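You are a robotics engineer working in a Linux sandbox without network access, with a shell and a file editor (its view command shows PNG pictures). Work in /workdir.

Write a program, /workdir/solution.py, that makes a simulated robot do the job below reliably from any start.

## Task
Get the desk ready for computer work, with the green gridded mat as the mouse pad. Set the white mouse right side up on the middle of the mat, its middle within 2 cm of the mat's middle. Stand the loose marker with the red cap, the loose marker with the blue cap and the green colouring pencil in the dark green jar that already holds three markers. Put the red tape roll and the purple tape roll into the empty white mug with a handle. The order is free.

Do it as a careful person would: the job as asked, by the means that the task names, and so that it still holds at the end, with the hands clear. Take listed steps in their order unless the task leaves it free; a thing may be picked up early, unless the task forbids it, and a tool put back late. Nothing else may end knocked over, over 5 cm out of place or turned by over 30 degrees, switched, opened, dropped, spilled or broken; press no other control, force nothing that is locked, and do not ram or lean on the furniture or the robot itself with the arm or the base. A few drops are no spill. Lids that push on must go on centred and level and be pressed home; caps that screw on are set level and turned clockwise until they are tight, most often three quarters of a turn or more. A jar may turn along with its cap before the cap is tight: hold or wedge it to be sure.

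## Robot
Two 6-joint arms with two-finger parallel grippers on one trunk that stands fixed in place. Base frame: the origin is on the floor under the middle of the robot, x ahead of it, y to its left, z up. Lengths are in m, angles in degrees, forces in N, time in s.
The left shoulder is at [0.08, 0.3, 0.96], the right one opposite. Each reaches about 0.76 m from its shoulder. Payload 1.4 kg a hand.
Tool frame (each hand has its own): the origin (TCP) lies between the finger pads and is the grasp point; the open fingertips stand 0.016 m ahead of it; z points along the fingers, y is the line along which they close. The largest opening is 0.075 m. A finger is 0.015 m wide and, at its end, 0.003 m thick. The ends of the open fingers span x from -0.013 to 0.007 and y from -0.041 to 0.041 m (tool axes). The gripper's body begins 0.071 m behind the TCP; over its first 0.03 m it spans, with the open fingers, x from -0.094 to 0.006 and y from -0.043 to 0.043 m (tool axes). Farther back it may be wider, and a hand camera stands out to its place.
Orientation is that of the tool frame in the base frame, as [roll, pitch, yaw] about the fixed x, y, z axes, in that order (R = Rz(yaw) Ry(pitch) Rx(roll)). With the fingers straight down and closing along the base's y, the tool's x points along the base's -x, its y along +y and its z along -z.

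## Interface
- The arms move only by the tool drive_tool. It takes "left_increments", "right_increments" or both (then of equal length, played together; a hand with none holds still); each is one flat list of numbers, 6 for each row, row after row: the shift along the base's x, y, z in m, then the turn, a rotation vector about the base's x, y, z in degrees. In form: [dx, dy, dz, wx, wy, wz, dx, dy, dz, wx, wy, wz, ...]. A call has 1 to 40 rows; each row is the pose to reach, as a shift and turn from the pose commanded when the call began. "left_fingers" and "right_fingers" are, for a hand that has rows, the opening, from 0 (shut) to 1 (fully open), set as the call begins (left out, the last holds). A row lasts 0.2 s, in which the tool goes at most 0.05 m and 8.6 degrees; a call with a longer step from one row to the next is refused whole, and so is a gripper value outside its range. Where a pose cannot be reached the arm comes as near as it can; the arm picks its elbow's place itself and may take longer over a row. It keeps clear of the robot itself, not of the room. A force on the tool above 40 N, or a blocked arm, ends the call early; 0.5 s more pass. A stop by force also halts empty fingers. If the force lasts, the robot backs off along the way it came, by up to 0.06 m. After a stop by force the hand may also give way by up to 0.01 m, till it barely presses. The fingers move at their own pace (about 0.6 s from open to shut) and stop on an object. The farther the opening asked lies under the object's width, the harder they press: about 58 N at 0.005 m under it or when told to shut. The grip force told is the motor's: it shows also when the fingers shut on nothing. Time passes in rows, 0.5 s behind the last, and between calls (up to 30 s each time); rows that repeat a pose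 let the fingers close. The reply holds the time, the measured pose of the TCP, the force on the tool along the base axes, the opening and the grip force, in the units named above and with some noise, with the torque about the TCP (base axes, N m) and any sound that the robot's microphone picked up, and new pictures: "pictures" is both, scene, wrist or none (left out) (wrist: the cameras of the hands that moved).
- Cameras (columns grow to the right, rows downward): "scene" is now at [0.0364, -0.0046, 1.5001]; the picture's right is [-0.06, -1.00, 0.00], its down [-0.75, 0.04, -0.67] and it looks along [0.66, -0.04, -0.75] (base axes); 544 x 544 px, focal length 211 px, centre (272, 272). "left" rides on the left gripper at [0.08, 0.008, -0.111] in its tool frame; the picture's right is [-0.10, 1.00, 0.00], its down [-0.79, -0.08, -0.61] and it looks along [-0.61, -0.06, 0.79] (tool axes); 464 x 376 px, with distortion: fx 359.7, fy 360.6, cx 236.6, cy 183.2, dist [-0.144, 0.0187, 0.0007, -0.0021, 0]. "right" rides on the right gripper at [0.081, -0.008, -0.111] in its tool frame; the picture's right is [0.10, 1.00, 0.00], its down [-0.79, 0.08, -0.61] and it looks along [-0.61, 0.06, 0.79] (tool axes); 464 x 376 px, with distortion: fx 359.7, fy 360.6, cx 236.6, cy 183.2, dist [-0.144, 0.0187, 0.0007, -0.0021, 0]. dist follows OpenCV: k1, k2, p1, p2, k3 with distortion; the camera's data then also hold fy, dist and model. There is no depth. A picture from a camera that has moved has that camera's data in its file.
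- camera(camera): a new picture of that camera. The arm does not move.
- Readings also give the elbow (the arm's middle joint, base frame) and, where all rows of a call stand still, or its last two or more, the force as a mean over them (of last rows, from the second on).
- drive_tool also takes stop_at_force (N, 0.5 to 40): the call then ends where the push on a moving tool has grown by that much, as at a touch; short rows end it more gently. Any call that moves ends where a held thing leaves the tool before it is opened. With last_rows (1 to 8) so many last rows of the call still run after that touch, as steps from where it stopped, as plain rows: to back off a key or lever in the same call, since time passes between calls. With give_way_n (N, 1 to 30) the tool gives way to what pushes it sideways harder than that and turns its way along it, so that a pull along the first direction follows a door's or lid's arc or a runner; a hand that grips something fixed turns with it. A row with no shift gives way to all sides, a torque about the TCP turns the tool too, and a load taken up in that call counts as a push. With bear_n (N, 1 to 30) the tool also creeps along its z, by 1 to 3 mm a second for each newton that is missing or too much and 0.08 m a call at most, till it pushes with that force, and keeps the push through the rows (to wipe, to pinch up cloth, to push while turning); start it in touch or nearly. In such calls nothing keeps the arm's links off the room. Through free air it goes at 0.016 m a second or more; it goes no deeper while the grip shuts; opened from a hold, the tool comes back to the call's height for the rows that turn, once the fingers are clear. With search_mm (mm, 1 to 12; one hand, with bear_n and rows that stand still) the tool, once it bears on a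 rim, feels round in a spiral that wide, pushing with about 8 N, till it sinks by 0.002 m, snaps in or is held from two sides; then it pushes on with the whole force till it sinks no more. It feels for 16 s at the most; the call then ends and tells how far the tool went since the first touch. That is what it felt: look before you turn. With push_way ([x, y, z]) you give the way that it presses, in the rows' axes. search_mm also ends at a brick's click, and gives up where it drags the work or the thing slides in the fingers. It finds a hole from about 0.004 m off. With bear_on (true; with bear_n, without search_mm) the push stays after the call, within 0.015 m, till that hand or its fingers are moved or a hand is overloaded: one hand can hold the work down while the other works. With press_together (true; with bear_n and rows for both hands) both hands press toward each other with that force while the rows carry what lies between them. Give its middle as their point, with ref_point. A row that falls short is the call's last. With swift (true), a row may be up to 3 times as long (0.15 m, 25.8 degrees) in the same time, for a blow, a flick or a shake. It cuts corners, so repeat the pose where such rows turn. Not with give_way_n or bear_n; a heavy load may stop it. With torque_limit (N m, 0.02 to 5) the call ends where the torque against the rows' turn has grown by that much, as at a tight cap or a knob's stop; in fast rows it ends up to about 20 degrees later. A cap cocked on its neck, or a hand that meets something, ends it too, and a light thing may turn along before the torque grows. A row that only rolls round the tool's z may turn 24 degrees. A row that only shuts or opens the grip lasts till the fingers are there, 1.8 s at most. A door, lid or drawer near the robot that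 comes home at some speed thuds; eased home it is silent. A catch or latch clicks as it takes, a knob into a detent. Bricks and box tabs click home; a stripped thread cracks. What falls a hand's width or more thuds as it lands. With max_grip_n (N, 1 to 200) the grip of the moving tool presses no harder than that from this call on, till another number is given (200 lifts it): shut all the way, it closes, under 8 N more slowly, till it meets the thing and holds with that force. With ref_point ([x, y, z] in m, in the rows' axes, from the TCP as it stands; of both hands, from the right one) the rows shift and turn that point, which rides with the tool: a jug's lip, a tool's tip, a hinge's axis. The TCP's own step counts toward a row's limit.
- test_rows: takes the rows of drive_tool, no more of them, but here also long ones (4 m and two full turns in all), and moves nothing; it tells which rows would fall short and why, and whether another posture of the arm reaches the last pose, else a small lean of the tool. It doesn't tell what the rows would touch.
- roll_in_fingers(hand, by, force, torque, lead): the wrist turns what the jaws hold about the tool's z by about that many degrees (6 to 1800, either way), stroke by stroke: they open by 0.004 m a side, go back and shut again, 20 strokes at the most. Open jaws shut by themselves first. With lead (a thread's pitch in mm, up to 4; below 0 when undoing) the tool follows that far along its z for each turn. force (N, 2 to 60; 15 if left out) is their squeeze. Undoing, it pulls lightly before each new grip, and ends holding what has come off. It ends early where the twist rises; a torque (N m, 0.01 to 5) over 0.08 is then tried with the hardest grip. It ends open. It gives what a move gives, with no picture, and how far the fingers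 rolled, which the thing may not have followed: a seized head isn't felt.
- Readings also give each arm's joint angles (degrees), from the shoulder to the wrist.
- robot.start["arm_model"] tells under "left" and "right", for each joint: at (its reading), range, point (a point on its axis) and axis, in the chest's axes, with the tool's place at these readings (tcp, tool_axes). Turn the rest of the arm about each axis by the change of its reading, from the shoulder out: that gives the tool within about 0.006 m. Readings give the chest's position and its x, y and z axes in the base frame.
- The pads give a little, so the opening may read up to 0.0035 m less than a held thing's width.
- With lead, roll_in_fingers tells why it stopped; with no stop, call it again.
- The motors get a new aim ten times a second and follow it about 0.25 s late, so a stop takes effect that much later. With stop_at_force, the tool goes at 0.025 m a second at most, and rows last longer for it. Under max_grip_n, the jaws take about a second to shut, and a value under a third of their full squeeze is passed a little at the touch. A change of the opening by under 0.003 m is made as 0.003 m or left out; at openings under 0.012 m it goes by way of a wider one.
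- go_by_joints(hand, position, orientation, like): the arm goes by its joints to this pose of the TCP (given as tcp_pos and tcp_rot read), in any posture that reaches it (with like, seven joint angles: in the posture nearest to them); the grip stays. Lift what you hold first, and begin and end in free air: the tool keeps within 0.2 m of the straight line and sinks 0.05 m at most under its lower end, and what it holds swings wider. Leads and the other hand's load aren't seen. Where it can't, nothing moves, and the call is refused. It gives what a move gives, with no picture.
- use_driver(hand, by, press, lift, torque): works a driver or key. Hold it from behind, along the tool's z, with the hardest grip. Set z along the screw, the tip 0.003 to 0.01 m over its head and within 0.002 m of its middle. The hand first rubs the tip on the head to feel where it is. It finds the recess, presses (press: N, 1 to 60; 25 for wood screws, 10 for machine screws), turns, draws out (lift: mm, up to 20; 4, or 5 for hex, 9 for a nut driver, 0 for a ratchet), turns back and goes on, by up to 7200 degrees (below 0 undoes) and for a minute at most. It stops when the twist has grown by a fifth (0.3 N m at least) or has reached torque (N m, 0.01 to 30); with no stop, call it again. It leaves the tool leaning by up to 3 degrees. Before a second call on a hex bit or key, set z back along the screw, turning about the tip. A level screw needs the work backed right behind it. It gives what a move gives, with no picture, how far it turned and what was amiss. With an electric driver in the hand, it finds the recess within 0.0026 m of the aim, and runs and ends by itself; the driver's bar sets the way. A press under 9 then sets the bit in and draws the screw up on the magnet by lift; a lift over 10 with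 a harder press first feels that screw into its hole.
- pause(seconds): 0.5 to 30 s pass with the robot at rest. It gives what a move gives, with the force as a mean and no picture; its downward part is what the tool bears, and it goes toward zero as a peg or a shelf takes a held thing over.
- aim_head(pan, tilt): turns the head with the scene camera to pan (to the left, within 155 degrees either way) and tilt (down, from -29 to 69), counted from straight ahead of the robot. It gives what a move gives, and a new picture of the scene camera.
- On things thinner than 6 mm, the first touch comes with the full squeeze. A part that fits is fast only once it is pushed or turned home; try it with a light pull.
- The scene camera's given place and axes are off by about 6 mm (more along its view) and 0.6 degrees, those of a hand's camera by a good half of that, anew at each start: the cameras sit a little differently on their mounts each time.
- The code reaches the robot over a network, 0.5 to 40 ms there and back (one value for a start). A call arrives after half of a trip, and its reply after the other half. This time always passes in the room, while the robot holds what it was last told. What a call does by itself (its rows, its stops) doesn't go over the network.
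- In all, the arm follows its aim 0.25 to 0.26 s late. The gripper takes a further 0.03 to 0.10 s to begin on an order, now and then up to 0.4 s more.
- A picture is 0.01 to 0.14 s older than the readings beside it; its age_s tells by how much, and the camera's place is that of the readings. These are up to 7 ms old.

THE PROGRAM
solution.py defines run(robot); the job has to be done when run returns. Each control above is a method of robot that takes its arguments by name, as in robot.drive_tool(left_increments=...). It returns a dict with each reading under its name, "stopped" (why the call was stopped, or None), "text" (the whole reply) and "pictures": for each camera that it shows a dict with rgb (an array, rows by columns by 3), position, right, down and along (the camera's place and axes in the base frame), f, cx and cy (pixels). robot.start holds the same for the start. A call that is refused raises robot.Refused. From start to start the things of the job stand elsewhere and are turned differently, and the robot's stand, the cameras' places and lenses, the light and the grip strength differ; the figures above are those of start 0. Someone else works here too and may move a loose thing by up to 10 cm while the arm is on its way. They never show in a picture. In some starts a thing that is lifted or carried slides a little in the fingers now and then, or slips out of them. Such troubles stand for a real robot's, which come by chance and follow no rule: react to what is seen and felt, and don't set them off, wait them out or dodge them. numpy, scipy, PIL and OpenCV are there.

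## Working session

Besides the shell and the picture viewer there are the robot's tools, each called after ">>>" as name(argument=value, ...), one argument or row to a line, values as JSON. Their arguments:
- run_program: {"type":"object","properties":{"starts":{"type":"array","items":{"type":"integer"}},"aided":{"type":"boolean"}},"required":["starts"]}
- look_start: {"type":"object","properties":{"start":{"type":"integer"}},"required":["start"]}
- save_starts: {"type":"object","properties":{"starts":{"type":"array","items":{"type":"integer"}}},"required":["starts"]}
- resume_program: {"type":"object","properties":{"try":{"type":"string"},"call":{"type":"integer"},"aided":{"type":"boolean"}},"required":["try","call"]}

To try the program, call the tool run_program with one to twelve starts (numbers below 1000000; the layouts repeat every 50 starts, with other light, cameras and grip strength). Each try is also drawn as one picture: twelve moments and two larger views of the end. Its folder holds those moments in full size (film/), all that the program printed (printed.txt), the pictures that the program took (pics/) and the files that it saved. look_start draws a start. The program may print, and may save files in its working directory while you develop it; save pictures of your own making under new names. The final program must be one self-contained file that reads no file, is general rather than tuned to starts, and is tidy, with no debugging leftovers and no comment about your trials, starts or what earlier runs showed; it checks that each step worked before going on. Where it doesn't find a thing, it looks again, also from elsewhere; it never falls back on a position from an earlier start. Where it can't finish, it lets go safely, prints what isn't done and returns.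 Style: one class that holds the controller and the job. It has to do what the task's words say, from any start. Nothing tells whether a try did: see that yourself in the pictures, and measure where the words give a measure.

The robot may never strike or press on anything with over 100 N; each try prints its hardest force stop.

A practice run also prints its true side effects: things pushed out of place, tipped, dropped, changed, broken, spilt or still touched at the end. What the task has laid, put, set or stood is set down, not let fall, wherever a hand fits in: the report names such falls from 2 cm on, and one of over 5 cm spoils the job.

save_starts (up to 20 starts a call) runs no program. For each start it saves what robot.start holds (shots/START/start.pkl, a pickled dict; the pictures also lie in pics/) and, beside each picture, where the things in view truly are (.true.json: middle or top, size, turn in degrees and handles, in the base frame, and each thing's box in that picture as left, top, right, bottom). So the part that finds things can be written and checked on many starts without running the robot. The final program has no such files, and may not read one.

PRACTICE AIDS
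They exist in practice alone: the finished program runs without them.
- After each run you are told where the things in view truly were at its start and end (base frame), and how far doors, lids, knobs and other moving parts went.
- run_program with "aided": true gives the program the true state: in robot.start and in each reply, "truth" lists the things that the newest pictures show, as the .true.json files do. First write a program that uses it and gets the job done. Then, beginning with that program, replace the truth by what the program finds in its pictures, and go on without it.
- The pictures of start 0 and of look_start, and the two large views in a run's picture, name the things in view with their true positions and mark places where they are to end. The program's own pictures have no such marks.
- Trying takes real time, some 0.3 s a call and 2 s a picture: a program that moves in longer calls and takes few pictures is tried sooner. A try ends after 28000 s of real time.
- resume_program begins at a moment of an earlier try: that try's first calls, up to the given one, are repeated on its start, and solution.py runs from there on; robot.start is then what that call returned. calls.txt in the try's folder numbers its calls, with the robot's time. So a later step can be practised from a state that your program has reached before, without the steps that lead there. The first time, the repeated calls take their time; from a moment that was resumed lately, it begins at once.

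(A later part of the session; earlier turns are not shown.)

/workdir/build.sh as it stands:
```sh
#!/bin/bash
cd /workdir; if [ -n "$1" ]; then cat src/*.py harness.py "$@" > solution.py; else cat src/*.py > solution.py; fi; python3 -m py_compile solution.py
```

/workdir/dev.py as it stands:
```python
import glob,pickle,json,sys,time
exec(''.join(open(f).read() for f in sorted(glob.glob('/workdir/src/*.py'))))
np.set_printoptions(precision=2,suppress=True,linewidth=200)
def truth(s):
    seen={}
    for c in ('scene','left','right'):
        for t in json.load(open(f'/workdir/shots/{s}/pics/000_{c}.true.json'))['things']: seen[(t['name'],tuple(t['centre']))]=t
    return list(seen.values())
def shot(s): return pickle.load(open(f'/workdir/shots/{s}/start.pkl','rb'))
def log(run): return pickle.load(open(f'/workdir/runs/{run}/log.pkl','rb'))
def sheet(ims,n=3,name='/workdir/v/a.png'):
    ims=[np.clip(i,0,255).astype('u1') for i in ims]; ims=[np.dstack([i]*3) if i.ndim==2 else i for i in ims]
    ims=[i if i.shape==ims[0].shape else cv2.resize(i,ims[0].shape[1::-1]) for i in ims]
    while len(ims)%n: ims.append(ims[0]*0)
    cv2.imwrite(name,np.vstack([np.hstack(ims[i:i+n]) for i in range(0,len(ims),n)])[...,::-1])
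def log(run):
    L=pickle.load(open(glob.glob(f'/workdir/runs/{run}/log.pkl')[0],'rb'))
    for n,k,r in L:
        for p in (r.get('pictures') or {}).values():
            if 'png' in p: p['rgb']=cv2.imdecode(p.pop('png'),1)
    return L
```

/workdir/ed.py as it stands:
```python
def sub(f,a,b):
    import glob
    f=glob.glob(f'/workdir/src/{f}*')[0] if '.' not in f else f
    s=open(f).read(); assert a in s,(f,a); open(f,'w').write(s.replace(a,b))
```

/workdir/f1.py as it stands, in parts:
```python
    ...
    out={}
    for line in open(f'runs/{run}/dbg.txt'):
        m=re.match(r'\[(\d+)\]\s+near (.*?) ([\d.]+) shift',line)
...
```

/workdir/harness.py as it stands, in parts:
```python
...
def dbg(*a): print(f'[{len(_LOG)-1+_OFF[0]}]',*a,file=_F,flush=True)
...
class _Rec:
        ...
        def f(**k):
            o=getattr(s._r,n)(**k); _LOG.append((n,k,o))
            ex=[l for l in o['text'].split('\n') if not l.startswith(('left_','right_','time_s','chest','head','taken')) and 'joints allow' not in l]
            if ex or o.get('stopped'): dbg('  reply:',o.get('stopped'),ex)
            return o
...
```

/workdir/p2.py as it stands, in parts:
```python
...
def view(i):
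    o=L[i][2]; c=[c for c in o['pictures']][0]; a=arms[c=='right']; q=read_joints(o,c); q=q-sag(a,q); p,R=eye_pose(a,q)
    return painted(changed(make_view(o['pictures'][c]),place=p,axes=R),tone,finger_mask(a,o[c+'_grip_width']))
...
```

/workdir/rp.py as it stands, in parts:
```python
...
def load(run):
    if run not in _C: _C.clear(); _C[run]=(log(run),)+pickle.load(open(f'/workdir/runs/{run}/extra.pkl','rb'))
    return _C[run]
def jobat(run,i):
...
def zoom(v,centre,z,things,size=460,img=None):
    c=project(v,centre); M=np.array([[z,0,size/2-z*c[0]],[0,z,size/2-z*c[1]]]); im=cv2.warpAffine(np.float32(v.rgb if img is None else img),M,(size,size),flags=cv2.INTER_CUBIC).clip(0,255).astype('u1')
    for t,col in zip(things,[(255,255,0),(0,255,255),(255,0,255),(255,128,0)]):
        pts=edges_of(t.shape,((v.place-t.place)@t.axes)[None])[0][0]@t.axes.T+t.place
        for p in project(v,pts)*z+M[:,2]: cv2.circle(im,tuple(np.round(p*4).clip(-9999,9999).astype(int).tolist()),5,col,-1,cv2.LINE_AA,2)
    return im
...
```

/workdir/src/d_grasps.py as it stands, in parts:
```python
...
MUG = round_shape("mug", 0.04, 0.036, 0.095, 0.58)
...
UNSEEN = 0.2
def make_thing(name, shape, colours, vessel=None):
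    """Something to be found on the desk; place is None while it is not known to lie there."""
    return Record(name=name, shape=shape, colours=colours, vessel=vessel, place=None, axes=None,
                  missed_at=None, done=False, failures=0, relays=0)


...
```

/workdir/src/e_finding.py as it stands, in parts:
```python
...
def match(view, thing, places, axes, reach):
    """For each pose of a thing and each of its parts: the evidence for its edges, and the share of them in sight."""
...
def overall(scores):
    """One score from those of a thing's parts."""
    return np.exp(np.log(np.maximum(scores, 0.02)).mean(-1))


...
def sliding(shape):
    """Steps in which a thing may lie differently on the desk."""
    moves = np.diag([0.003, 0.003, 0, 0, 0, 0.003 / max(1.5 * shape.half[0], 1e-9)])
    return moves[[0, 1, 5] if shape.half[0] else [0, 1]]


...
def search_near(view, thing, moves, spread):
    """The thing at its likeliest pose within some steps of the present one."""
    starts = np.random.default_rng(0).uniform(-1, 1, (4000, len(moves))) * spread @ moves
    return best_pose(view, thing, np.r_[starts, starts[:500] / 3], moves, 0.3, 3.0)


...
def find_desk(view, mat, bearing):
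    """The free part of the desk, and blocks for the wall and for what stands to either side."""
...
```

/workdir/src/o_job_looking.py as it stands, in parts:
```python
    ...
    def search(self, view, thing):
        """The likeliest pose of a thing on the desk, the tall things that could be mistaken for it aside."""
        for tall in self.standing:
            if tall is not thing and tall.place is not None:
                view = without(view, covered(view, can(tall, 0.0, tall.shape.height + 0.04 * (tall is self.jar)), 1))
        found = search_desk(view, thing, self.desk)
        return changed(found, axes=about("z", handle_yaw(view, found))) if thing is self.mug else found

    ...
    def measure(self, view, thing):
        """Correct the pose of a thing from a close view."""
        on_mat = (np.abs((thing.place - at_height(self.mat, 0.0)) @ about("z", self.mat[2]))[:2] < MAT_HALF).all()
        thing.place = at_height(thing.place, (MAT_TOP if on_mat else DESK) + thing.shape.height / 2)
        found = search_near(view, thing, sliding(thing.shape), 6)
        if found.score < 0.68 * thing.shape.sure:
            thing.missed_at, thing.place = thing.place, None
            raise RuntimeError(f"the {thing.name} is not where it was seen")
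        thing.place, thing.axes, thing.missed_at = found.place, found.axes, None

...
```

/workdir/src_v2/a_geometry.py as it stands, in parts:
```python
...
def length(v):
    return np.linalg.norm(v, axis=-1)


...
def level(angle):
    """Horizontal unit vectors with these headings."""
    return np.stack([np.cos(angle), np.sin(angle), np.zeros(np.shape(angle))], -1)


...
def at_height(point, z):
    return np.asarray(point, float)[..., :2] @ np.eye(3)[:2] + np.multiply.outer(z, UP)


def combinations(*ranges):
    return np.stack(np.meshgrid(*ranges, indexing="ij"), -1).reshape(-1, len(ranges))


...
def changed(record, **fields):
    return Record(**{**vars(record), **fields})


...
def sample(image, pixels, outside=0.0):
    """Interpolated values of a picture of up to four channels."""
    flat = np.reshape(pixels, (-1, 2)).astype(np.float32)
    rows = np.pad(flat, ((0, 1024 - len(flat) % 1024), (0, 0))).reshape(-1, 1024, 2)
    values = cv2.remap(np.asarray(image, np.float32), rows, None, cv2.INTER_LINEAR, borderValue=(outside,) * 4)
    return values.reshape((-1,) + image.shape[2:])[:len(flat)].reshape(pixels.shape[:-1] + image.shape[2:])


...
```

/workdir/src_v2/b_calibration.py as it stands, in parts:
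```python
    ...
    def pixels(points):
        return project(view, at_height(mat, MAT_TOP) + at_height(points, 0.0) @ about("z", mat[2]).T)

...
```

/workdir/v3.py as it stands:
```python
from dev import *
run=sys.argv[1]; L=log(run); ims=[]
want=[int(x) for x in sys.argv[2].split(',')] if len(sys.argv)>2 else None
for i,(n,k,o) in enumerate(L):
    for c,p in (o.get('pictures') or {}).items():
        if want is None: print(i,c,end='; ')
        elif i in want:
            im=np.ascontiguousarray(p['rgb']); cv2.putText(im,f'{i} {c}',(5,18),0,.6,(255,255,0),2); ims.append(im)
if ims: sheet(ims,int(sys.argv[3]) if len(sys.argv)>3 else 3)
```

```bash
cd /workdir && python3 - <<'E'
from ed import sub
sub('o_','''        found = search_near(view, thing, sliding(thing.shape), 6)
        if found.score < 0.68 * thing.shape.sure:''','''        found = search_near(view, thing, sliding(thing.shape), 6 if thing.shape.half[0] else 18)
        if found.score < 0.6 * thing.shape.sure:''')
E
cat > f5.py <<'E'
from rp import *
import re
rng=np.random.default_rng(1)
for run in sys.argv[1:]:
    o=[]
    for line in open(f'runs/{run}/dbg.txt'):
        m=re.match(r'\[(\d+)\]\s+near (.*?(?:mug|jar)) ([\d.]+) shift',line)
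        if not m: continue
        i,name=int(m[1]),m[2].strip(); j,v,a=jobat(run,i)
        t=[t for t in j.standing if t.name.endswith(name)][0]
        a=search_near(v,t,sliding(t.shape),6); b=search_near(v,t,sliding(t.shape),18); s=f'{name[-3:]} {a.score:.2f} {length(a.place-b.place)*1000:.0f}'
        for k in range(3):
            d=level(rng.uniform(0,7))*rng.uniform(.02,.1); f=search_near(v,changed(t,place=t.place+d),sliding(t.shape),18)
            if length(f.place-a.place)>.005 and f.score>.34: s+=f' FALSE({length(d)*1000:.0f},{f.score:.2f},{length(f.place-t.place-d)*1000:.0f})'
        o.append(s)
    print(run,' | '.join(o),flush=True)
E
python3 f5.py 008_start5 008_start12 009_start4 009_start18 009_start72 009_start76; ./build.sh empty.py
```

```text
008_start5 jar 0.48 0 | mug 0.54 0 | mug 0.54 0 | mug 0.59 0 | jar 0.66 0 FALSE(78,0.42,67) FALSE(98,0.42,25) | jar 0.65 0 FALSE(82,0.36,15) FALSE(93,0.36,28) | jar 0.55 0 FALSE(62,0.49,57) FALSE(88,0.38,18)
008_start12 jar 0.56 0 | mug 0.49 0 | mug 0.45 0 | mug 0.52 0 | jar 0.66 0 FALSE(71,0.49,44) | jar 0.65 0 FALSE(94,0.41,42) | jar 0.59 0
009_start4 jar 0.58 0 | mug 0.72 0 | mug 0.78 0 FALSE(78,0.38,42) | mug 0.78 0 | jar 0.76 0 FALSE(81,0.51,61) | jar 0.56 0 FALSE(56,0.44,28) | jar 0.54 0 FALSE(87,0.40,21) | jar 0.55 0 FALSE(36,0.56,34) FALSE(45,0.56,36) FALSE(66,0.41,2)
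009_start18 jar 0.58 0 FALSE(82,0.44,68) | mug 0.55 0 | mug 0.52 0 | jar 0.79 0 FALSE(88,0.41,26) | jar 0.68 0 FALSE(87,0.44,40) | jar 0.71 0 FALSE(75,0.45,52)
009_start72 jar 0.59 0 | mug 0.27 65 | mug 0.66 0 | mug 0.68 0 FALSE(68,0.41,38) | jar 0.70 0 FALSE(81,0.43,15) | jar 0.60 0 | jar 0.60 0 FALSE(79,0.38,49)
009_start76 jar 0.51 0 | mug 0.53 0 | mug 0.58 0 | mug 0.52 0 | jar 0.76 0 FALSE(88,0.41,51) | jar 0.63 0 | jar 0.63 0 FALSE(72,0.35,4)
```

```bash
cd /workdir && python3 - <<'E'
from ed import sub
sub('d_','0.0325, 0.1, 0.6)','0.0325, 0.1, 0.7)')
E
./build.sh empty.py; cat > summ.sh <<'E'
#!/bin/bash
# short digest of runs
for r in "$@"; do echo "== $r $(tail -1 runs/$r/printed.txt) $(tail -1 runs/$r/dbg.txt)"; grep -h "TROUBLE\|MAT MOVED\|path\|Traceback\|Error" runs/$r/dbg.txt | cut -c1-190; grep -h " plan " runs/$r/dbg.txt | awk '{for(i=1;i<=NF;i++) if($i=="cost") printf "%s:%s%s%s ", substr($(i-3),1,3), substr($(i-1),1,1), ($(i+3)=="None"?"":">" substr($(i+3),1,1)), $(i+1)} END{print ""}'; grep -A1 "lined up" runs/$r/dbg.txt | grep "lower left" | sed 's/.*lower left \[\([^]]*\)\].*/\1/' | awk '{printf "%s ",$3} END{print "left"}'; grep -h "within" runs/$r/dbg.txt | awk '{printf "%s ",$NF} END{print "within"}'; done
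E
chmod +x summ.sh; ./summ.sh 009_start13 009_start76 | cut -c1-200
```

```text
== 009_start13 Not done: marker with the blue cap. [302] end t= 543.2
[275] TROUBLE the marker with the blue cap is not where it was seen ['put_away', 'reach_for', 'measure']
[279] TROUBLE the marker with the blue cap is not where it was seen ['put_away', 'reach_for', 'measure']
[292] TROUBLE the marker with the blue cap is not in the hand ['put_away', 'pick', 'check_hold']
[296] TROUBLE the marker with the blue cap is not where it was seen ['put_away', 'reach_for', 'measure']
[300] TROUBLE the marker with the blue cap is not where it was seen ['put_away', 'reach_for', 'measure']
tap:r6.8 tap:l>r4.2 tap:r1.0 red:r0.0 blu:r0.0 gre:r>r7.8 gre:l0.0 whi:l0.3 blu:r6.6 blu:r7.1 blu:r6.8 blu:r17.9 blu:r6.7 blu:r7.1 
5 3 2 1 1 left
1.66 3.25 1.42 1.16 4.46 within
== 009_start76 The desk is ready. [287] end t= 499.8
[99] TROUBLE the purple tape roll is not in the hand ['put_away', 'pick', 'check_hold']
[115] TROUBLE the purple tape roll is not in the hand ['put_away', 'pick', 'check_hold']
tap:r8.2 tap:l>r27.0 tap:l>r28.4 tap:l>r27.0 tap:l>r29.5 tap:l>r9.5 tap:r1.5 red:r0.0 blu:r0.0 gre:r0.5 whi:l0.5 
-1 6 3 1 11 left
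2.95 3.77 5.80 4.99 4.65 within
```

>>> run_program(
  starts=[9,18,76,54],
  aided=true,
)

```text
start 9: the program ran to its end; ended at 1353 s after 545 calls; force stops 0; side effects: none; picture: runs/010_start9/film.png
truly, at the start (base frame, m): wireless mouse middle [0.174, 0.528, 0.766], turned -40.0 degrees; craft mat middle [0.276, 0.332, 0.751], turned 135.0 degrees; paint marker middle [0.264, 0.17, 0.756], turned 129.0 degrees; marker jar middle [0.32, 0.513, 0.8], turned 54.0 degrees; paint marker middle [0.394, 0.145, 0.756], turned 137.0 degrees; colouring pencil middle [0.424, 0.167, 0.753], turned 129.0 degrees; washi tape roll middle [0.297, 0.226, 0.759], turned 135.0 degrees; blank mug middle [0.454, 0.268, 0.797], turned 135.0 degrees; washi tape roll middle [0.264, 0.637, 0.757], turned 75.0 degrees; keyboard delete key middle [0.07, 0.544, 0.763], slid to -0.0 (shut 0.0, open 0.002); paint marker middle [0.304, 0.514, 0.824], turned 54.0 degrees; keyboard enter key middle [0.033, 0.514, 0.763], slid to -0.0 (shut 0.0, open 0.002); paint marker middle [0.33, 0.526, 0.824], turned 54.0 degrees; paint marker middle [0.327, 0.498, 0.824], turned 54.0 degrees; laptop stand middle [0.096, 0.704, 0.826], turned -45.0 degrees; phone middle [0.095, 0.704, 0.754], turned 49.0 degrees
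truly, at the end (base frame, m): wireless mouse middle [0.174, 0.528, 0.766], turned -40.0 degrees; craft mat middle [0.276, 0.332, 0.751], turned 135.0 degrees; paint marker middle [0.334, 0.523, 0.824], turned -17.0 degrees; marker jar middle [0.32, 0.513, 0.8], turned 54.0 degrees; paint marker middle [0.302, 0.515, 0.824], turned -68.0 degrees; colouring pencil middle [0.424, 0.167, 0.753], turned 129.0 degrees; blank mug middle [0.455, 0.268, 0.797], turned 132.0 degrees; washi tape roll middle [0.264, 0.637, 0.757], turned 75.0 degrees; phone charging pad middle [0.573, 0.29, 0.756], turned -135.0 degrees; phone charging pad cord middle [0.686, 0.182, 0.955]; printer cord middle [0.712, 0.183, 0.931]; paint marker middle [0.329, 0.495, 0.824], turned 58.0 degrees; printer test page key middle [0.488, -0.014, 0.868], slid to -0.0 (shut 0.0, open 0.002); paint marker middle [0.313, 0.519, 0.824], turned 48.0 degrees; printer paper stack middle [0.787, 0.044, 0.887], turned -45.0 degrees; printer copy key middle [0.46, -0.042, 0.868], slid to -0.0 (shut 0.0, open 0.002)
truly, parts that move: keyboard delete key slides from 0 (shut) to 2 (open) mm: -0 at the start, -0 to -0 on the way, -0 at the end; keyboard enter key slides from 0 (shut) to 2 (open) mm: -0 at the start, -0 to -0 on the way, -0 at the end; printer ink door turns from 0 (shut) to 70 (open) degrees: 0 at the start, 0 to 0 on the way, 0 at the end; printer copy key slides from 0 (shut) to 2 (open) mm: -0 at the start, -0 to -0 on the way, -0 at the end; printer test page key slides from 0 (shut) to 2 (open) mm: -0 at the start, -0 to -0 on the way, -0 at the end; keyboard space key slides from 0 (shut) to 2 (open) mm: -0 at the start, -0 to -0 on the way, -0 at the end; printer lid turns from 0 (shut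) to 85 (open) degrees: -0 at the start, -0 to -0 on the way, -0 at the end; keyboard z key slides from 0 (shut) to 2 (open) mm: -0 at the start, -0 to -0 on the way, -0 at the end
Trouble: the white mug is not where it was seen.
Trouble: the white mug is not where it was seen.
Trouble: the white mug is not where it was seen.
Trouble: the purple tape roll is nowhere to be seen.
Trouble: the purple tape roll is nowhere to be seen.
Trouble: the purple tape roll is nowhere to be seen.
Trouble: the other hand cannot get a view of the jar.
Trouble: there is no way to take hold of the marker with the blue cap.
Trouble: the marker with the blue cap is not where it was seen.
Trouble: the marker with the blue cap is not where it was seen.
Trouble: there is no way to take hold of the green pencil.
Trouble: there is no way to take hold of the green pencil.
Trouble: there is no way to take hold of the green pencil.
Trouble: there is no way to take hold of the white mouse.
Trouble: there is no way to take hold of the white mouse.
Trouble: there is no way to take hold of the white mouse.
Trouble: the purple tape roll is nowhere to be seen.
Trouble: the purple tape roll is nowhere to be seen.
Trouble: the purple tape roll is nowhere to be seen.
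Trouble: there is no way to take hold of the green pencil.
Trouble: there is no way to take hold of the green pencil.
Trouble: there is no way to take hold of the green pencil.
Trouble: the white mouse is not where it was seen.
Trouble: the left arm finds no way through.
Trouble: the white mouse is not where it was seen.
Trouble: the white mouse is not where it was seen.
Trouble: the left arm finds no way through.
Trouble: the left arm finds no way through.
Not done: purple tape roll, green pencil, white mouse.

start 18: the program ran to its end; ended at 460 s after 260 calls; force stops 0; side effects: none; picture: runs/010_start18/film.png
truly, at the start (base frame, m): wireless mouse middle [0.527, 0.184, 0.766], turned -85.0 degrees; craft mat middle [0.53, -0.01, 0.751], turned 90.0 degrees; paint marker middle [0.407, -0.147, 0.756], turned 101.0 degrees; marker jar middle [0.733, 0.035, 0.8], turned -116.0 degrees; paint marker middle [0.48, -0.23, 0.756], turned 90.0 degrees; colouring pencil middle [0.53, -0.229, 0.753], turned 90.0 degrees; washi tape roll middle [0.47, -0.1, 0.759], turned 90.0 degrees; blank mug middle [0.61, -0.181, 0.797], turned 90.0 degrees; washi tape roll middle [0.735, 0.123, 0.757], turned -80.0 degrees; printer copy key middle [0.395, -0.405, 0.868], slid to -0.0 (shut 0.0, open 0.002); printer test page key middle [0.435, -0.405, 0.868], slid to -0.0 (shut 0.0, open 0.002); printer ink door middle [0.37, -0.41, 0.795], turned to 0.0 degrees (shut 0.0, open 70.0); keyboard enter key middle [0.487, 0.29, 0.763], slid to -0.0 (shut 0.0, open 0.002); keyboard l key middle [0.487, 0.355, 0.763], slid to -0.0 (shut 0.0, open 0.002); keyboard m key middle [0.463, 0.4, 0.763], slid to -0.0 (shut 0.0, open 0.002); keyboard p key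 middle [0.51, 0.336, 0.763], slid to -0.0 (shut 0.0, open 0.002)
truly, at the end (base frame, m): wireless mouse middle [0.528, -0.01, 0.768], turned -88.0 degrees; craft mat middle [0.53, -0.01, 0.751], turned 90.0 degrees; marker jar middle [0.733, 0.035, 0.8], turned -116.0 degrees; paint marker middle [0.73, 0.029, 0.824], turned -138.0 degrees; blank mug middle [0.613, -0.181, 0.797], turned 89.0 degrees; printer copy key middle [0.395, -0.405, 0.868], slid to -0.0 (shut 0.0, open 0.002); printer test page key middle [0.435, -0.405, 0.868], slid to -0.0 (shut 0.0, open 0.002); printer ink door middle [0.37, -0.41, 0.795], turned to 0.0 degrees (shut 0.0, open 70.0); printer lid middle [0.481, -0.608, 0.875], turned to -0.0 degrees (shut 0.0, open 85.0); keyboard space key middle [0.44, 0.455, 0.763], slid to -0.0 (shut 0.0, open 0.002); keyboard b key middle [0.463, 0.453, 0.763], slid to -0.0 (shut 0.0, open 0.002); keyboard v key middle [0.463, 0.479, 0.763], slid to -0.0 (shut 0.0, open 0.002); keyboard n key middle [0.463, 0.426, 0.763], slid to -0.0 (shut 0.0, open 0.002); keyboard c key middle [0.463, 0.506, 0.763], slid to -0.0 (shut 0.0, open 0.002); keyboard m key middle [0.463, 0.4, 0.763], slid to -0.0 (shut 0.0, open 0.002); keyboard x key middle [0.463, 0.532, 0.763], slid to -0.0 (shut 0.0, open 0.002)
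truly, parts that move: printer copy key slides from 0 (shut) to 2 (open) mm: -0 at the start, -0 to -0 on the way, -0 at the end; printer test page key slides from 0 (shut) to 2 (open) mm: -0 at the start, -0 to -0 on the way, -0 at the end; printer ink door turns from 0 (shut) to 70 (open) degrees: 0 at the start, 0 to 0 on the way, 0 at the end; keyboard enter key slides from 0 (shut) to 2 (open) mm: -0 at the start, -0 to -0 on the way, -0 at the end; keyboard l key slides from 0 (shut) to 2 (open) mm: -0 at the start, -0 to -0 on the way, -0 at the end; keyboard m key slides from 0 (shut) to 2 (open) mm: -0 at the start, -0 to -0 on the way, -0 at the end; keyboard p key slides from 0 (shut) to 2 (open) mm: -0 at the start, -0 to -0 on the way, -0 at the end; keyboard k key slides from 0 (shut) to 2 (open) mm: -0 at the start, -0 to -0 on the way, -0 at the end
The desk is ready.

start 76: the program ran to its end; ended at 1090 s after 559 calls; force stops 0; side effects: blank mug tipped; blank mug was pushed out of place; picture: runs/010_start76/film.png
truly, at the start (base frame, m): wireless mouse middle [0.499, 0.174, 0.766], turned -85.0 degrees; craft mat middle [0.53, -0.01, 0.751], turned 90.0 degrees; paint marker middle [0.412, -0.169, 0.756], turned -89.0 degrees; marker jar middle [0.709, 0.066, 0.8], turned -150.0 degrees; paint marker middle [0.48, -0.23, 0.756], turned 90.0 degrees; colouring pencil middle [0.53, -0.229, 0.753], turned 90.0 degrees; washi tape roll middle [0.47, -0.1, 0.759], turned 90.0 degrees; blank mug middle [0.602, -0.222, 0.797], turned -83.0 degrees; washi tape roll middle [0.733, 0.2, 0.757], turned -67.0 degrees; printer copy key middle [0.395, -0.405, 0.868], slid to -0.0 (shut 0.0, open 0.002); printer test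 page key middle [0.435, -0.405, 0.868], slid to -0.0 (shut 0.0, open 0.002); printer ink door middle [0.37, -0.41, 0.795], turned to 0.0 degrees (shut 0.0, open 70.0); keyboard enter key middle [0.487, 0.29, 0.763], slid to -0.0 (shut 0.0, open 0.002); keyboard l key middle [0.487, 0.355, 0.763], slid to -0.0 (shut 0.0, open 0.002); keyboard m key middle [0.463, 0.4, 0.763], slid to -0.0 (shut 0.0, open 0.002); keyboard p key middle [0.51, 0.336, 0.763], slid to -0.0 (shut 0.0, open 0.002)
truly, at the end (base frame, m): wireless mouse middle [0.527, -0.011, 0.768], turned -88.0 degrees; craft mat middle [0.53, -0.01, 0.751], turned 90.0 degrees; marker jar middle [0.709, 0.066, 0.8], turned -150.0 degrees; paint marker middle [0.704, 0.069, 0.824], turned 95.0 degrees; colouring pencil middle [0.695, 0.057, 0.833], turned -7.0 degrees; washi tape roll middle [0.499, 0.019, 0.773], turned -35.0 degrees; blank mug middle [0.666, -0.026, 0.78], turned 1.0 degrees; washi tape roll middle [0.473, 0.066, 0.759], turned -79.0 degrees; printer copy key middle [0.395, -0.405, 0.868], slid to -0.0 (shut 0.0, open 0.002); printer test page key middle [0.435, -0.405, 0.868], slid to -0.0 (shut 0.0, open 0.002); printer ink door middle [0.37, -0.41, 0.795], turned to 0.0 degrees (shut 0.0, open 70.0); printer lid middle [0.481, -0.608, 0.875], turned to -0.0 degrees (shut 0.0, open 85.0); keyboard space key middle [0.44, 0.455, 0.763], slid to -0.0 (shut 0.0, open 0.002); keyboard v key middle [0.463, 0.479, 0.763], slid to -0.0 (shut 0.0, open 0.002); keyboard b key middle [0.463, 0.453, 0.763], slid to -0.0 (shut 0.0, open 0.002); keyboard c key middle [0.463, 0.506, 0.763], slid to -0.0 (shut 0.0, open 0.002)
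truly, parts that move: printer copy key slides from 0 (shut) to 2 (open) mm: -0 at the start, -0 to -0 on the way, -0 at the end; printer test page key slides from 0 (shut) to 2 (open) mm: -0 at the start, -0 to -0 on the way, -0 at the end; printer ink door turns from 0 (shut) to 70 (open) degrees: 0 at the start, 0 to 0 on the way, 0 at the end; keyboard enter key slides from 0 (shut) to 2 (open) mm: -0 at the start, -0 to -0 on the way, -0 at the end; keyboard l key slides from 0 (shut) to 2 (open) mm: -0 at the start, -0 to -0 on the way, -0 at the end; keyboard m key slides from 0 (shut) to 2 (open) mm: -0 at the start, -0 to -0 on the way, -0 at the end; keyboard p key slides from 0 (shut) to 2 (open) mm: -0 at the start, -0 to -0 on the way, -0 at the end; keyboard k key slides from 0 (shut) to 2 (open) mm: -0 at the start, -0 to -0 on the way, -0 at the end
Trouble: the white mug is not where it was seen.
Trouble: the white mug is not where it was seen.
Trouble: the white mug is not where it was seen.
Trouble: the white mug is not where it was seen.
Trouble: the white mug is not where it was seen.
Trouble: the white mug is not where it was seen.
Trouble: the marker with the blue cap is not in the hand.
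Trouble: the white mug is not where it was seen.
Trouble: the white mug is not where it was seen.
Trouble: the white mug is not where it was seen.
Trouble: the white mug is not where it was seen.
Trouble: the white mug is not where it was seen.
Not done: red tape roll, purple tape roll.

start 54: the program ran to its end; ended at 464 s after 260 calls; force stops 0; side effects: none; picture: runs/010_start54/film.png
truly, at the start (base frame, m): wireless mouse middle [0.419, 0.189, 0.766], turned -85.0 degrees; craft mat middle [0.473, 0.0, 0.751], turned -1.0 degrees; paint marker middle [0.39, -0.132, 0.756], turned -173.0 degrees; marker jar middle [0.657, 0.047, 0.8], turned -176.0 degrees; paint marker middle [0.412, -0.279, 0.756], turned -48.0 degrees; colouring pencil middle [0.48, -0.229, 0.753], turned 90.0 degrees; washi tape roll middle [0.384, 0.062, 0.759], turned -1.0 degrees; blank mug middle [0.56, -0.181, 0.797], turned 90.0 degrees; washi tape roll middle [0.554, 0.189, 0.757], turned 71.0 degrees; printer test page key middle [0.385, -0.405, 0.868], slid to -0.0 (shut 0.0, open 0.002); printer copy key middle [0.345, -0.405, 0.868], slid to -0.0 (shut 0.0, open 0.002); keyboard enter key middle [0.437, 0.29, 0.763], slid to -0.0 (shut 0.0, open 0.002); keyboard l key middle [0.437, 0.355, 0.763], slid to -0.0 (shut 0.0, open 0.002); keyboard p key middle [0.46, 0.336, 0.763], slid to -0.0 (shut 0.0, open 0.002); keyboard delete key middle [0.484, 0.285, 0.763], slid to -0.0 (shut 0.0, open 0.002); keyboard o key middle [0.46, 0.363, 0.763], slid to -0.0 (shut 0.0, open 0.002)
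truly, at the end (base frame, m): wireless mouse middle [0.47, 0.001, 0.768], turned -90.0 degrees; craft mat middle [0.473, 0.0, 0.751], turned -1.0 degrees; paint marker middle [0.657, 0.067, 0.823], turned 44.0 degrees; marker jar middle [0.657, 0.047, 0.8], turned -176.0 degrees; paint marker middle [0.661, 0.026, 0.823], turned 157.0 degrees; colouring pencil middle [0.639, 0.041, 0.833], turned -157.0 degrees; blank mug middle [0.56, -0.182, 0.797], turned 91.0 degrees; printer copy key middle [0.345, -0.405, 0.868], slid to -0.0 (shut 0.0, open 0.002); printer test page key middle [0.385, -0.405, 0.868], slid to -0.0 (shut 0.0, open 0.002); printer ink door middle [0.32, -0.41, 0.795], turned to 0.0 degrees (shut 0.0, open 70.0); printer lid middle [0.431, -0.608, 0.875], turned to -0.0 degrees (shut 0.0, open 85.0); keyboard space key middle [0.39, 0.455, 0.763], slid to -0.0 (shut 0.0, open 0.002); keyboard v key middle [0.413, 0.479, 0.763], slid to -0.0 (shut 0.0, open 0.002); keyboard b key middle [0.413, 0.453, 0.763], slid to -0.0 (shut 0.0, open 0.002); keyboard c key middle [0.413, 0.506, 0.763], slid to -0.0 (shut 0.0, open 0.002); keyboard n key middle [0.413, 0.426, 0.763], slid to -0.0 (shut 0.0, open 0.002)
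truly, parts that move: printer test page key slides from 0 (shut) to 2 (open) mm: -0 at the start, -0 to -0 on the way, -0 at the end; printer copy key slides from 0 (shut) to 2 (open) mm: -0 at the start, -0 to -0 on the way, -0 at the end; keyboard enter key slides from 0 (shut) to 2 (open) mm: -0 at the start, -0 to -0 on the way, -0 at the end; keyboard l key slides from 0 (shut) to 2 (open) mm: -0 at the start, -0 to -0 on the way, -0 at the end; keyboard p key slides from 0 (shut) to 2 (open) mm: -0 at the start, -0 to -0 on the way, -0 at the end; keyboard delete key slides from 0 (shut) to 2 (open) mm: -0 at the start, -0 to -0 on the way, -0 at the end; keyboard o key slides from 0 (shut) to 2 (open) mm: -0 at the start, -0 to -0 on the way, -0 at the end; printer ink door turns from 0 (shut) to 70 (open) degrees: 0 at the start, 0 to 0 on the way, 0 at the end
The desk is ready.
```

```bash
cd /workdir; head -62 runs/010_start76/dbg.txt | cut -c1-150 | tail -52; python3 v3.py 010_start76 | cut -c200-700
```

```text
[12]    desk green pencil 1.18 [ 529 -221] 90 err [-1  8  0]
[12]    desk white mouse 1.17 [500 175] 6 err [1 1 0]
[30] fit left 8 [-0.4 -0.4 -0.6 -4.5 -1.8 -1.3] hand [ 0.3  0.3 -0.7] resid [ 0.8 27.4 12.7  1.3  1.3  0.9  0.7  0.6]
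[48] fit right 8 [ 0.1 -0.5 -0.3  0.7 -0.2 -1.2] hand [ 0.7 -0.4 -3.6] resid [1.2 0.5 1.4 0.8 1.2 0.5 0.3 0.4]
[50]    near rk green jar 0.52 shift [-1 -4  0] 0.0deg err [ 1 -1  0]
[53]    near white mug 0.62 shift [-38  18   0] 0.0deg err [-1  2  0]
[53] survey t= 107.6
[55]    desk white mug 0.66 [ 637 -220] 0 err [ 37 -16   0]
[55]  plan red tape roll right cost 12.3 relay None 5s z [-0.21  0.37 -0.91]
[57]    near ed tape roll 0.99 shift [-2 -1  0] 0.0deg err [-2  0  0]
[61]   grip 0.000 -> 0.0108 [ 455 -114  772] [-2.9, -0.8, 2.9]
[66]    near ed tape roll 1.10 shift [-1  1  1] 0.7deg err [-3  3  2]
[66]    near white mug 0.31 shift [-26   1   0] 0.0deg err [ 11 -15   0]
[66] TROUBLE the white mug is not where it was seen ['put_away', 'put_in', 'line_up', 'measure']
[75]   lower left [2 1 3] [2.1, 0.3, 3.5]
[76]   grip 0.028 -> 0.0276 [ 458 -100  773] [0.2, 0.4, 0.4]
[78] survey t= 161.7
[80]    desk white mug 0.50 [ 524 -171] 0 err [-4 -4 -7]
[80]    desk green pencil 0.46 [ 529 -288] 89 err [ -1 -59   0]
[81]    desk white mug 0.55 [ 524 -170] 0 err [-5 -3 -7]
[82]    desk white mug 0.48 [ 523 -174] 0 err [-6 -7 -7]
[84]    desk white mug 0.30 [510 165] 0 err [-19 332  -7]
[86]    desk white mug 0.37 [507 172] 0 err [-22 338  -7]
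[89]    desk white mug 0.39 [ 532 -168] 0 err [ 3 -2 -7]
[91]    desk white mug 0.30 [ 507 -152] 0 err [-22  15  -7]
[93]    desk white mug 0.34 [ 512 -261] 0 err [-17 -94  -7]
[95]    desk white mug 0.46 [ 708 -250] 0 err [179 -84  -7]
[97]    near white mug 0.25 shift [-16   7   0] 0.0deg err [-21   3  -7]
[97] TROUBLE the white mug is not where it was seen ['put_away', 'inspect', 'measure']
[97] survey t= 207.2
[99]    desk white mug 0.51 [ 525 -171] 0 err [-4 -4 -7]
[99]    desk green pencil 0.48 [ 529 -221] 89 err [-1  8  0]
[100]    desk white mug 0.55 [ 524 -170] 0 err [-5 -3 -7]
[101]    desk white mug 0.48 [ 523 -174] 0 err [-6 -8 -7]
[103]    desk white mug 0.30 [499 167] 0 err [-29 334  -7]
[105]    desk white mug 0.40 [507 172] 0 err [-22 338  -7]
[108]    desk white mug 0.41 [ 534 -174] 0 err [ 5 -7 -7]
[110]    desk white mug 0.30 [ 510 -155] 0 err [-18  12  -7]
[112]    desk white mug 0.35 [ 512 -255] 0 err [-17 -89  -7]
[114]    desk white mug 0.45 [ 708 -251] 0 err [179 -84  -7]
[116]    near white mug 0.25 shift [-15   6   0] 0.0deg err [-20   3  -7]
[116] TROUBLE the white mug is not where it was seen ['put_away', 'inspect', 'measure']
[116] survey t= 250.0
[118]    desk white mug 0.51 [ 524 -171] 0 err [-4 -4 -7]
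[118]    desk green pencil 0.47 [ 527 -219] 91 err [-3 10  0]
[119]    desk white mug 0.55 [ 524 -170] 0 err [-5 -3 -7]
[120]    desk white mug 0.48 [ 524 -171] 0 err [-4 -4 -7]
[122]    desk white mug 0.30 [499 166] 0 err [-30 333  -7]
[124]    desk white mug 0.38 [507 172] 0 err [-22 338  -7]
[127]    desk white mug 0.41 [ 533 -170] 0 err [ 4 -3 -7]
[129]    desk white mug 0.27 [ 507 -151] 0 err [-22  16  -7]
[131]    desk white mug 0.34 [ 510 -256] 0 err [-19 -89  -7]
ht; 36 right; 38 right; 40 right; 42 right; 44 right; 46 right; 48 scene; 50 left; 53 right; 55 scene; 57 right; 66 right; 80 scene; 81 scene; 82 scene; 84 left; 86 left; 89 right; 91 right; 93 right; 95 right; 97 right; 99 scene; 100 scene; 101 scene; 103 left; 105 left; 108 right; 110 right; 112 right; 114 right; 116 right; 118 scene; 119 scene; 120 scene; 122 left; 124 left; 127 right; 129 right; 131 right; 133 right; 135 right; 137 scene; 138 scene; 139 scene; 141 left; 143 left; 146 right; 1
```

View /workdir/runs/010_start76/film.png

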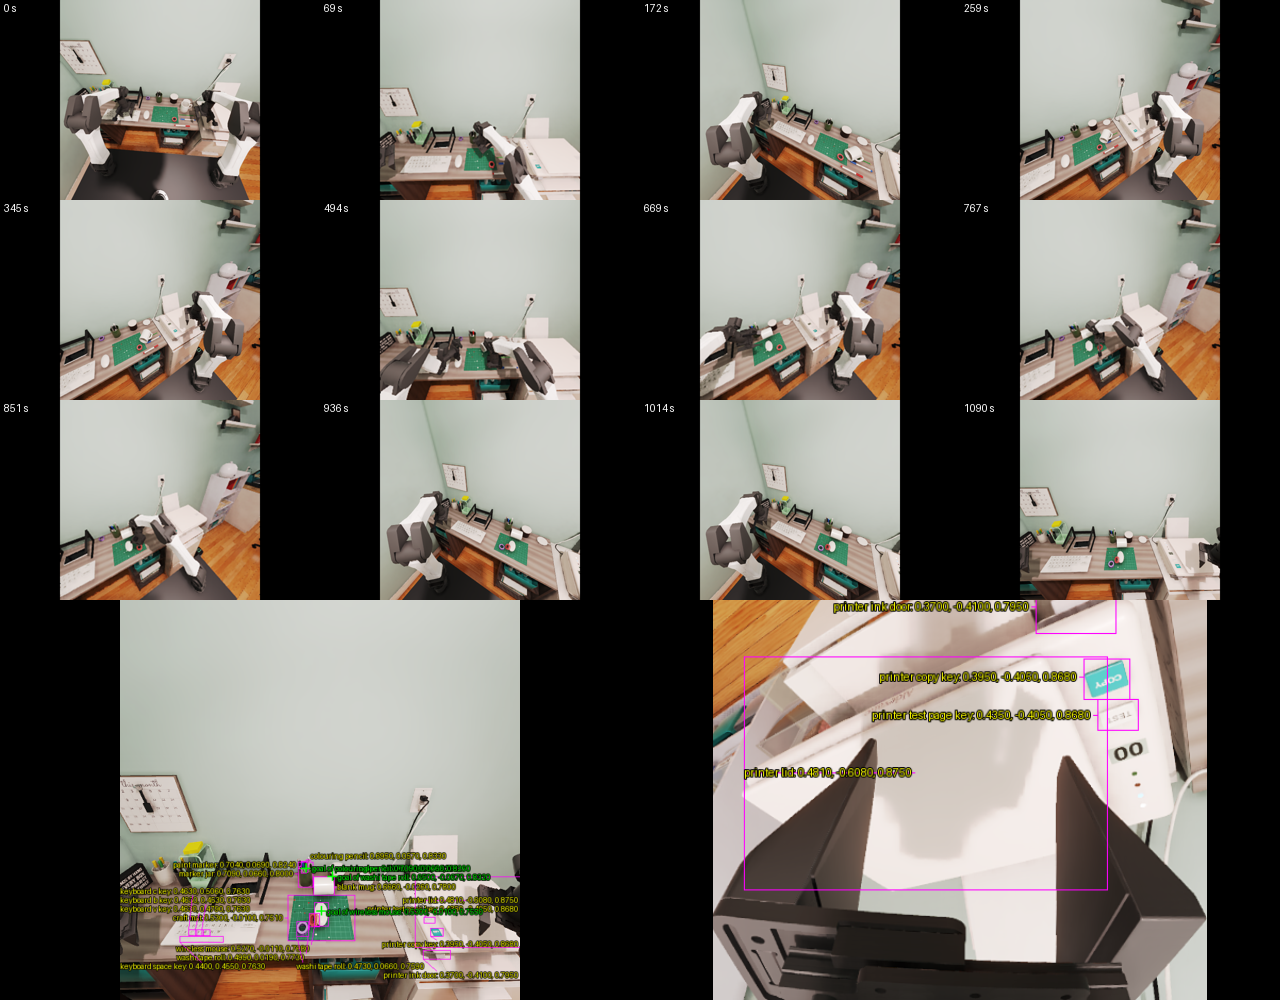

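```bash
cd /workdir && cat > f6.py <<'E'
from rp import *
ims=[]
for r,i in (('010_start76',55),('009_start76',55),('010_start76',66),('010_start76',53)):
    j,v,a=jobat(r,i); t=j.mug
    T=[u for u in load(r)[0][0][2]['truth'] if u['name']=='blank mug'][0]; tt=changed(t,place=np.array(T['centre'])-level(np.radians(T['yaw']))*.0185)
    n=search_near(v,tt,sliding(MUG)/2,1); f=j.search(v,t) if not a else search_near(v,t,sliding(MUG),18); print(n.score,f.score,f.place-tt.place)
    ims.append(zoom(v,tt.place,1 if a else 7,[f,tt],420))
sheet(ims,4)
E
python3 f6.py; head -12 runs/010_start76/dbg.txt | grep mug;  head -12 runs/009_start76/dbg.txt | grep mug; sed -n '62,80p' runs/010_start76/calls.txt | cut -c1-60 | tr '\n' ';'; python3 -c "
from rp import *
L=load('010_start76')[0]
for i in range(60,80):
    T=[u for u in L[i][2].get('truth',[]) if u['name']=='blank mug']; print(i,L[i][2]['right_tcp_pos'],L[i][2]['right_wrist_force'],[(u['centre'],u.get('tilt')) for u in T], [l for l in L[i][2]['text'].split('\n') if 'sound' in l or 'thud' in l]) if i in (64,65,66,67,68,69,70) else 0"
```

```text
0.6620639357251745 0.6613168154998104 [ 0.04 -0.02  0.  ]
0.6779087239744302 0.664111013115405 [0. 0. 0.]
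0.494815090763965 0.29259877743780544 [ 0.01 -0.01  0.  ]
0.6116283183560437 0.6222691754657408 [-0.  0.  0.]
[12]    desk white mug 0.66 [ 637 -220] 0 err [ 37 -16   0]
[12]    desk white mug 0.66 [ 602 -201] 0 err [2 2 0]
62 131.9 s drive_tool;63 133.1 s drive_tool;64 140.5 s drive_tool;65 141.4 s drive_tool;66 142.2 s drive_tool;67 148.9 s drive_tool;68 150.3 s drive_tool;69 151.2 s drive_tool;70 152.3 s drive_tool;71 153.2 s drive_tool;72 154.6 s drive_tool;73 155.5 s drive_tool;74 156.4 s drive_tool;75 157.4 s drive_tool;76 159.2 s drive_tool;77 160.5 s drive_tool;78 161.7 s drive_tool;79 167.5 s drive_tool;80 168.6 s aim_head;64 [0.659, -0.2178, 0.8997] [-6.2, 0.1, 0.5] [([0.602, -0.222, 0.797], 0)] []
65 [0.6578, -0.2179, 0.897] [-11.1, -1.5, -1.0] [([0.602, -0.222, 0.797], 0)] []
66 [0.6578, -0.2179, 0.8972] [-8.9, 0.0, -1.3] [([0.602, -0.222, 0.797], 0)] []
67 [0.457, -0.109, 0.8276] [-2.5, -1.9, -0.6] [([0.516, -0.18, 0.804], 90)] []
68 [0.4542, -0.0996, 0.7924] [0.9, -0.7, 1.8] [([0.516, -0.18, 0.804], 90)] []
69 [0.4541, -0.0991, 0.7944] [-0.7, -0.6, -1.0] [([0.516, -0.18, 0.804], 90)] []
70 [0.4589, -0.0972, 0.797] [8.2, 3.2, -1.3] [([0.516, -0.18, 0.804], 90)] []
```

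View /workdir/v/a.png

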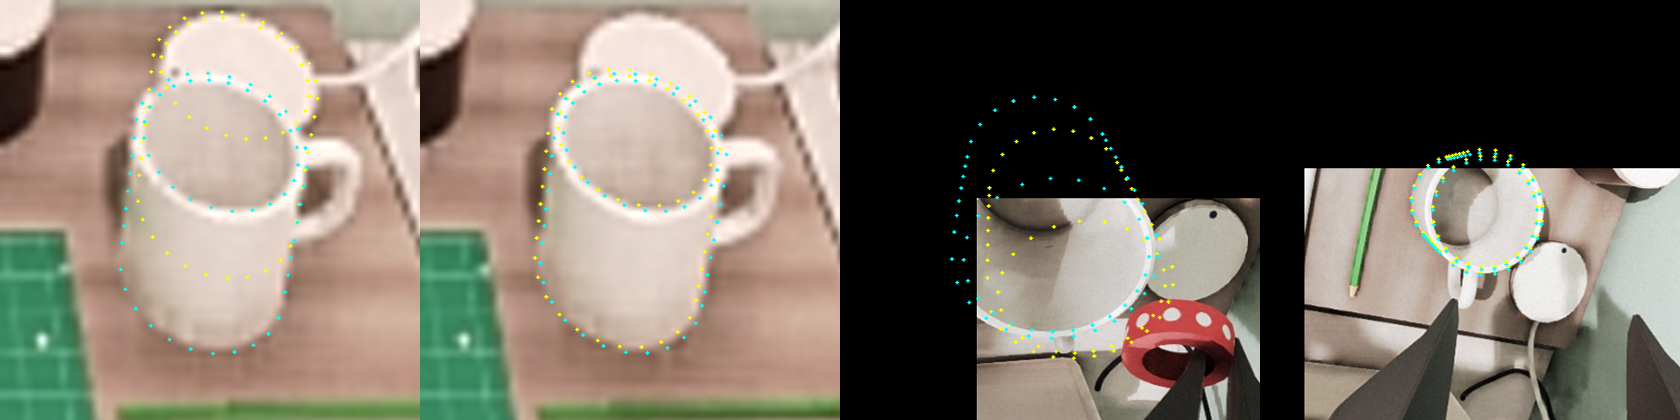

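```bash
cd /workdir
python3 - <<'E'
from ed import sub
sub('e_','''        inside, outside = (sample(view.colours[colour], pixels[:, mine]) if colour else 1.0 for pixels in (inner, outer))
''','''        if colour in view.colours:
            inside, outside = (sample(view.colours[colour], pixels[:, mine]) for pixels in (inner, outer))
        else:
            inside, outside = 2.0 * brighter[:, mine] if colour == "brighter" else 1.0, 0.0
''')
sub('e_','''    parts = []
    for k, colour''','''    brighter = (within - beyond)[..., :3].sum(-1) > 0
    parts = []
    for k, colour''')
E
cat > f7.py <<'E'
from rp import *
import re
C=[]
for run in ('008_start5','008_start12','008_start21','009_start9','009_start4','009_start13','009_start18','009_start72','009_start76','010_start76','010_start54','010_start18'):
    L,V,S=load(run); idx=[k+1+('scene' not in (L[k+1][2].get('pictures') or {})) for k in sorted(S)]
    idx=[i for i in idx if i in V]; idx=idx[:1]+(idx[-1:] if '76' not in run and '_start9' not in run else [])
    near=[int(m[1]) for m in (re.match(r'\[(\d+)\]\s+near white mug',l) for l in open(f'runs/{run}/dbg.txt')) if m][:3 if run!='010_start76' else 1]
    for i in idx+near:
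        T=[u for u in L[i][2].get('truth',[]) if u['name']=='blank mug']
        if not T: continue
        j,v,a=jobat(run,i)
        if j.desk is None: j.desk,_=find_desk(v,j.mat,j.bearing)
        v.colours={k:v.colours[k].astype('f4') for k in ('white',)}; v.rgb=v.rgb.astype('u1')
        C.append((run[-7:],a is None,v,j.desk,np.array(T[0]['centre'])-level(np.radians(T[0]['yaw']))*.0185))
pickle.dump(C,open('/tmp/mugs.pkl','wb')); print(len(C))
E
python3 f7.py; cat > f8.py <<'E'
from dev import *
C=pickle.load(open('/tmp/mugs.pkl','rb'))
for col,thin in ((None,.004),('brighter',.004),('brighter',.002)):
    sh=changed(MUG,thin=thin); out={True:[],False:[]}
    for r,head,v,desk,p in C:
        t=changed(make_thing('m',sh,('white',col)),place=p,axes=np.eye(3)); n=search_near(v,t,sliding(sh),2)
        d=combinations(np.arange(-.1,.1,.003),np.arange(-.1,.1,.003)); d=d[length(d)>.02]
        ev,seen=match(v,t,p+at_height(d,0),np.tile(np.eye(3),(len(d),1,1)),.0003); sc=overall(ev+UNSEEN*(1-seen)); k=np.argmax(sc)
        out[head].append((n.score,overall(ev[k]/np.maximum(seen[k],.9 if head else .3)),length(n.place-p)*1000))
    for h in (True,False):
        o=np.array(out[h]); print(col,thin,'head' if h else 'hand','true',o[:,0].min().round(2),np.median(o[:,0]).round(2),'false max',o[:,1].max().round(2),'ratio max',(o[:,1]/o[:,0]).max().round(2),'err',o[:,2].mean().round(1),o[:,2].max().round(1))
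E
python3 f8.py
```

```text
51
None 0.004 head true 0.66 0.79 false max 0.72 ratio max 1.0 err 2.0 4.2
None 0.004 hand true 0.43 0.61 false max 0.44 ratio max 0.7 err 3.0 5.1
brighter 0.004 head true 0.84 1.05 false max 0.54 ratio max 0.59 err 1.4 2.7
brighter 0.004 hand true 0.58 0.8 false max 0.51 ratio max 0.64 err 3.0 5.1
brighter 0.002 head true 0.83 1.0 false max 0.51 ratio max 0.53 err 1.3 3.2
brighter 0.002 hand true 0.58 0.8 false max 0.51 ratio max 0.63 err 3.0 5.1
```

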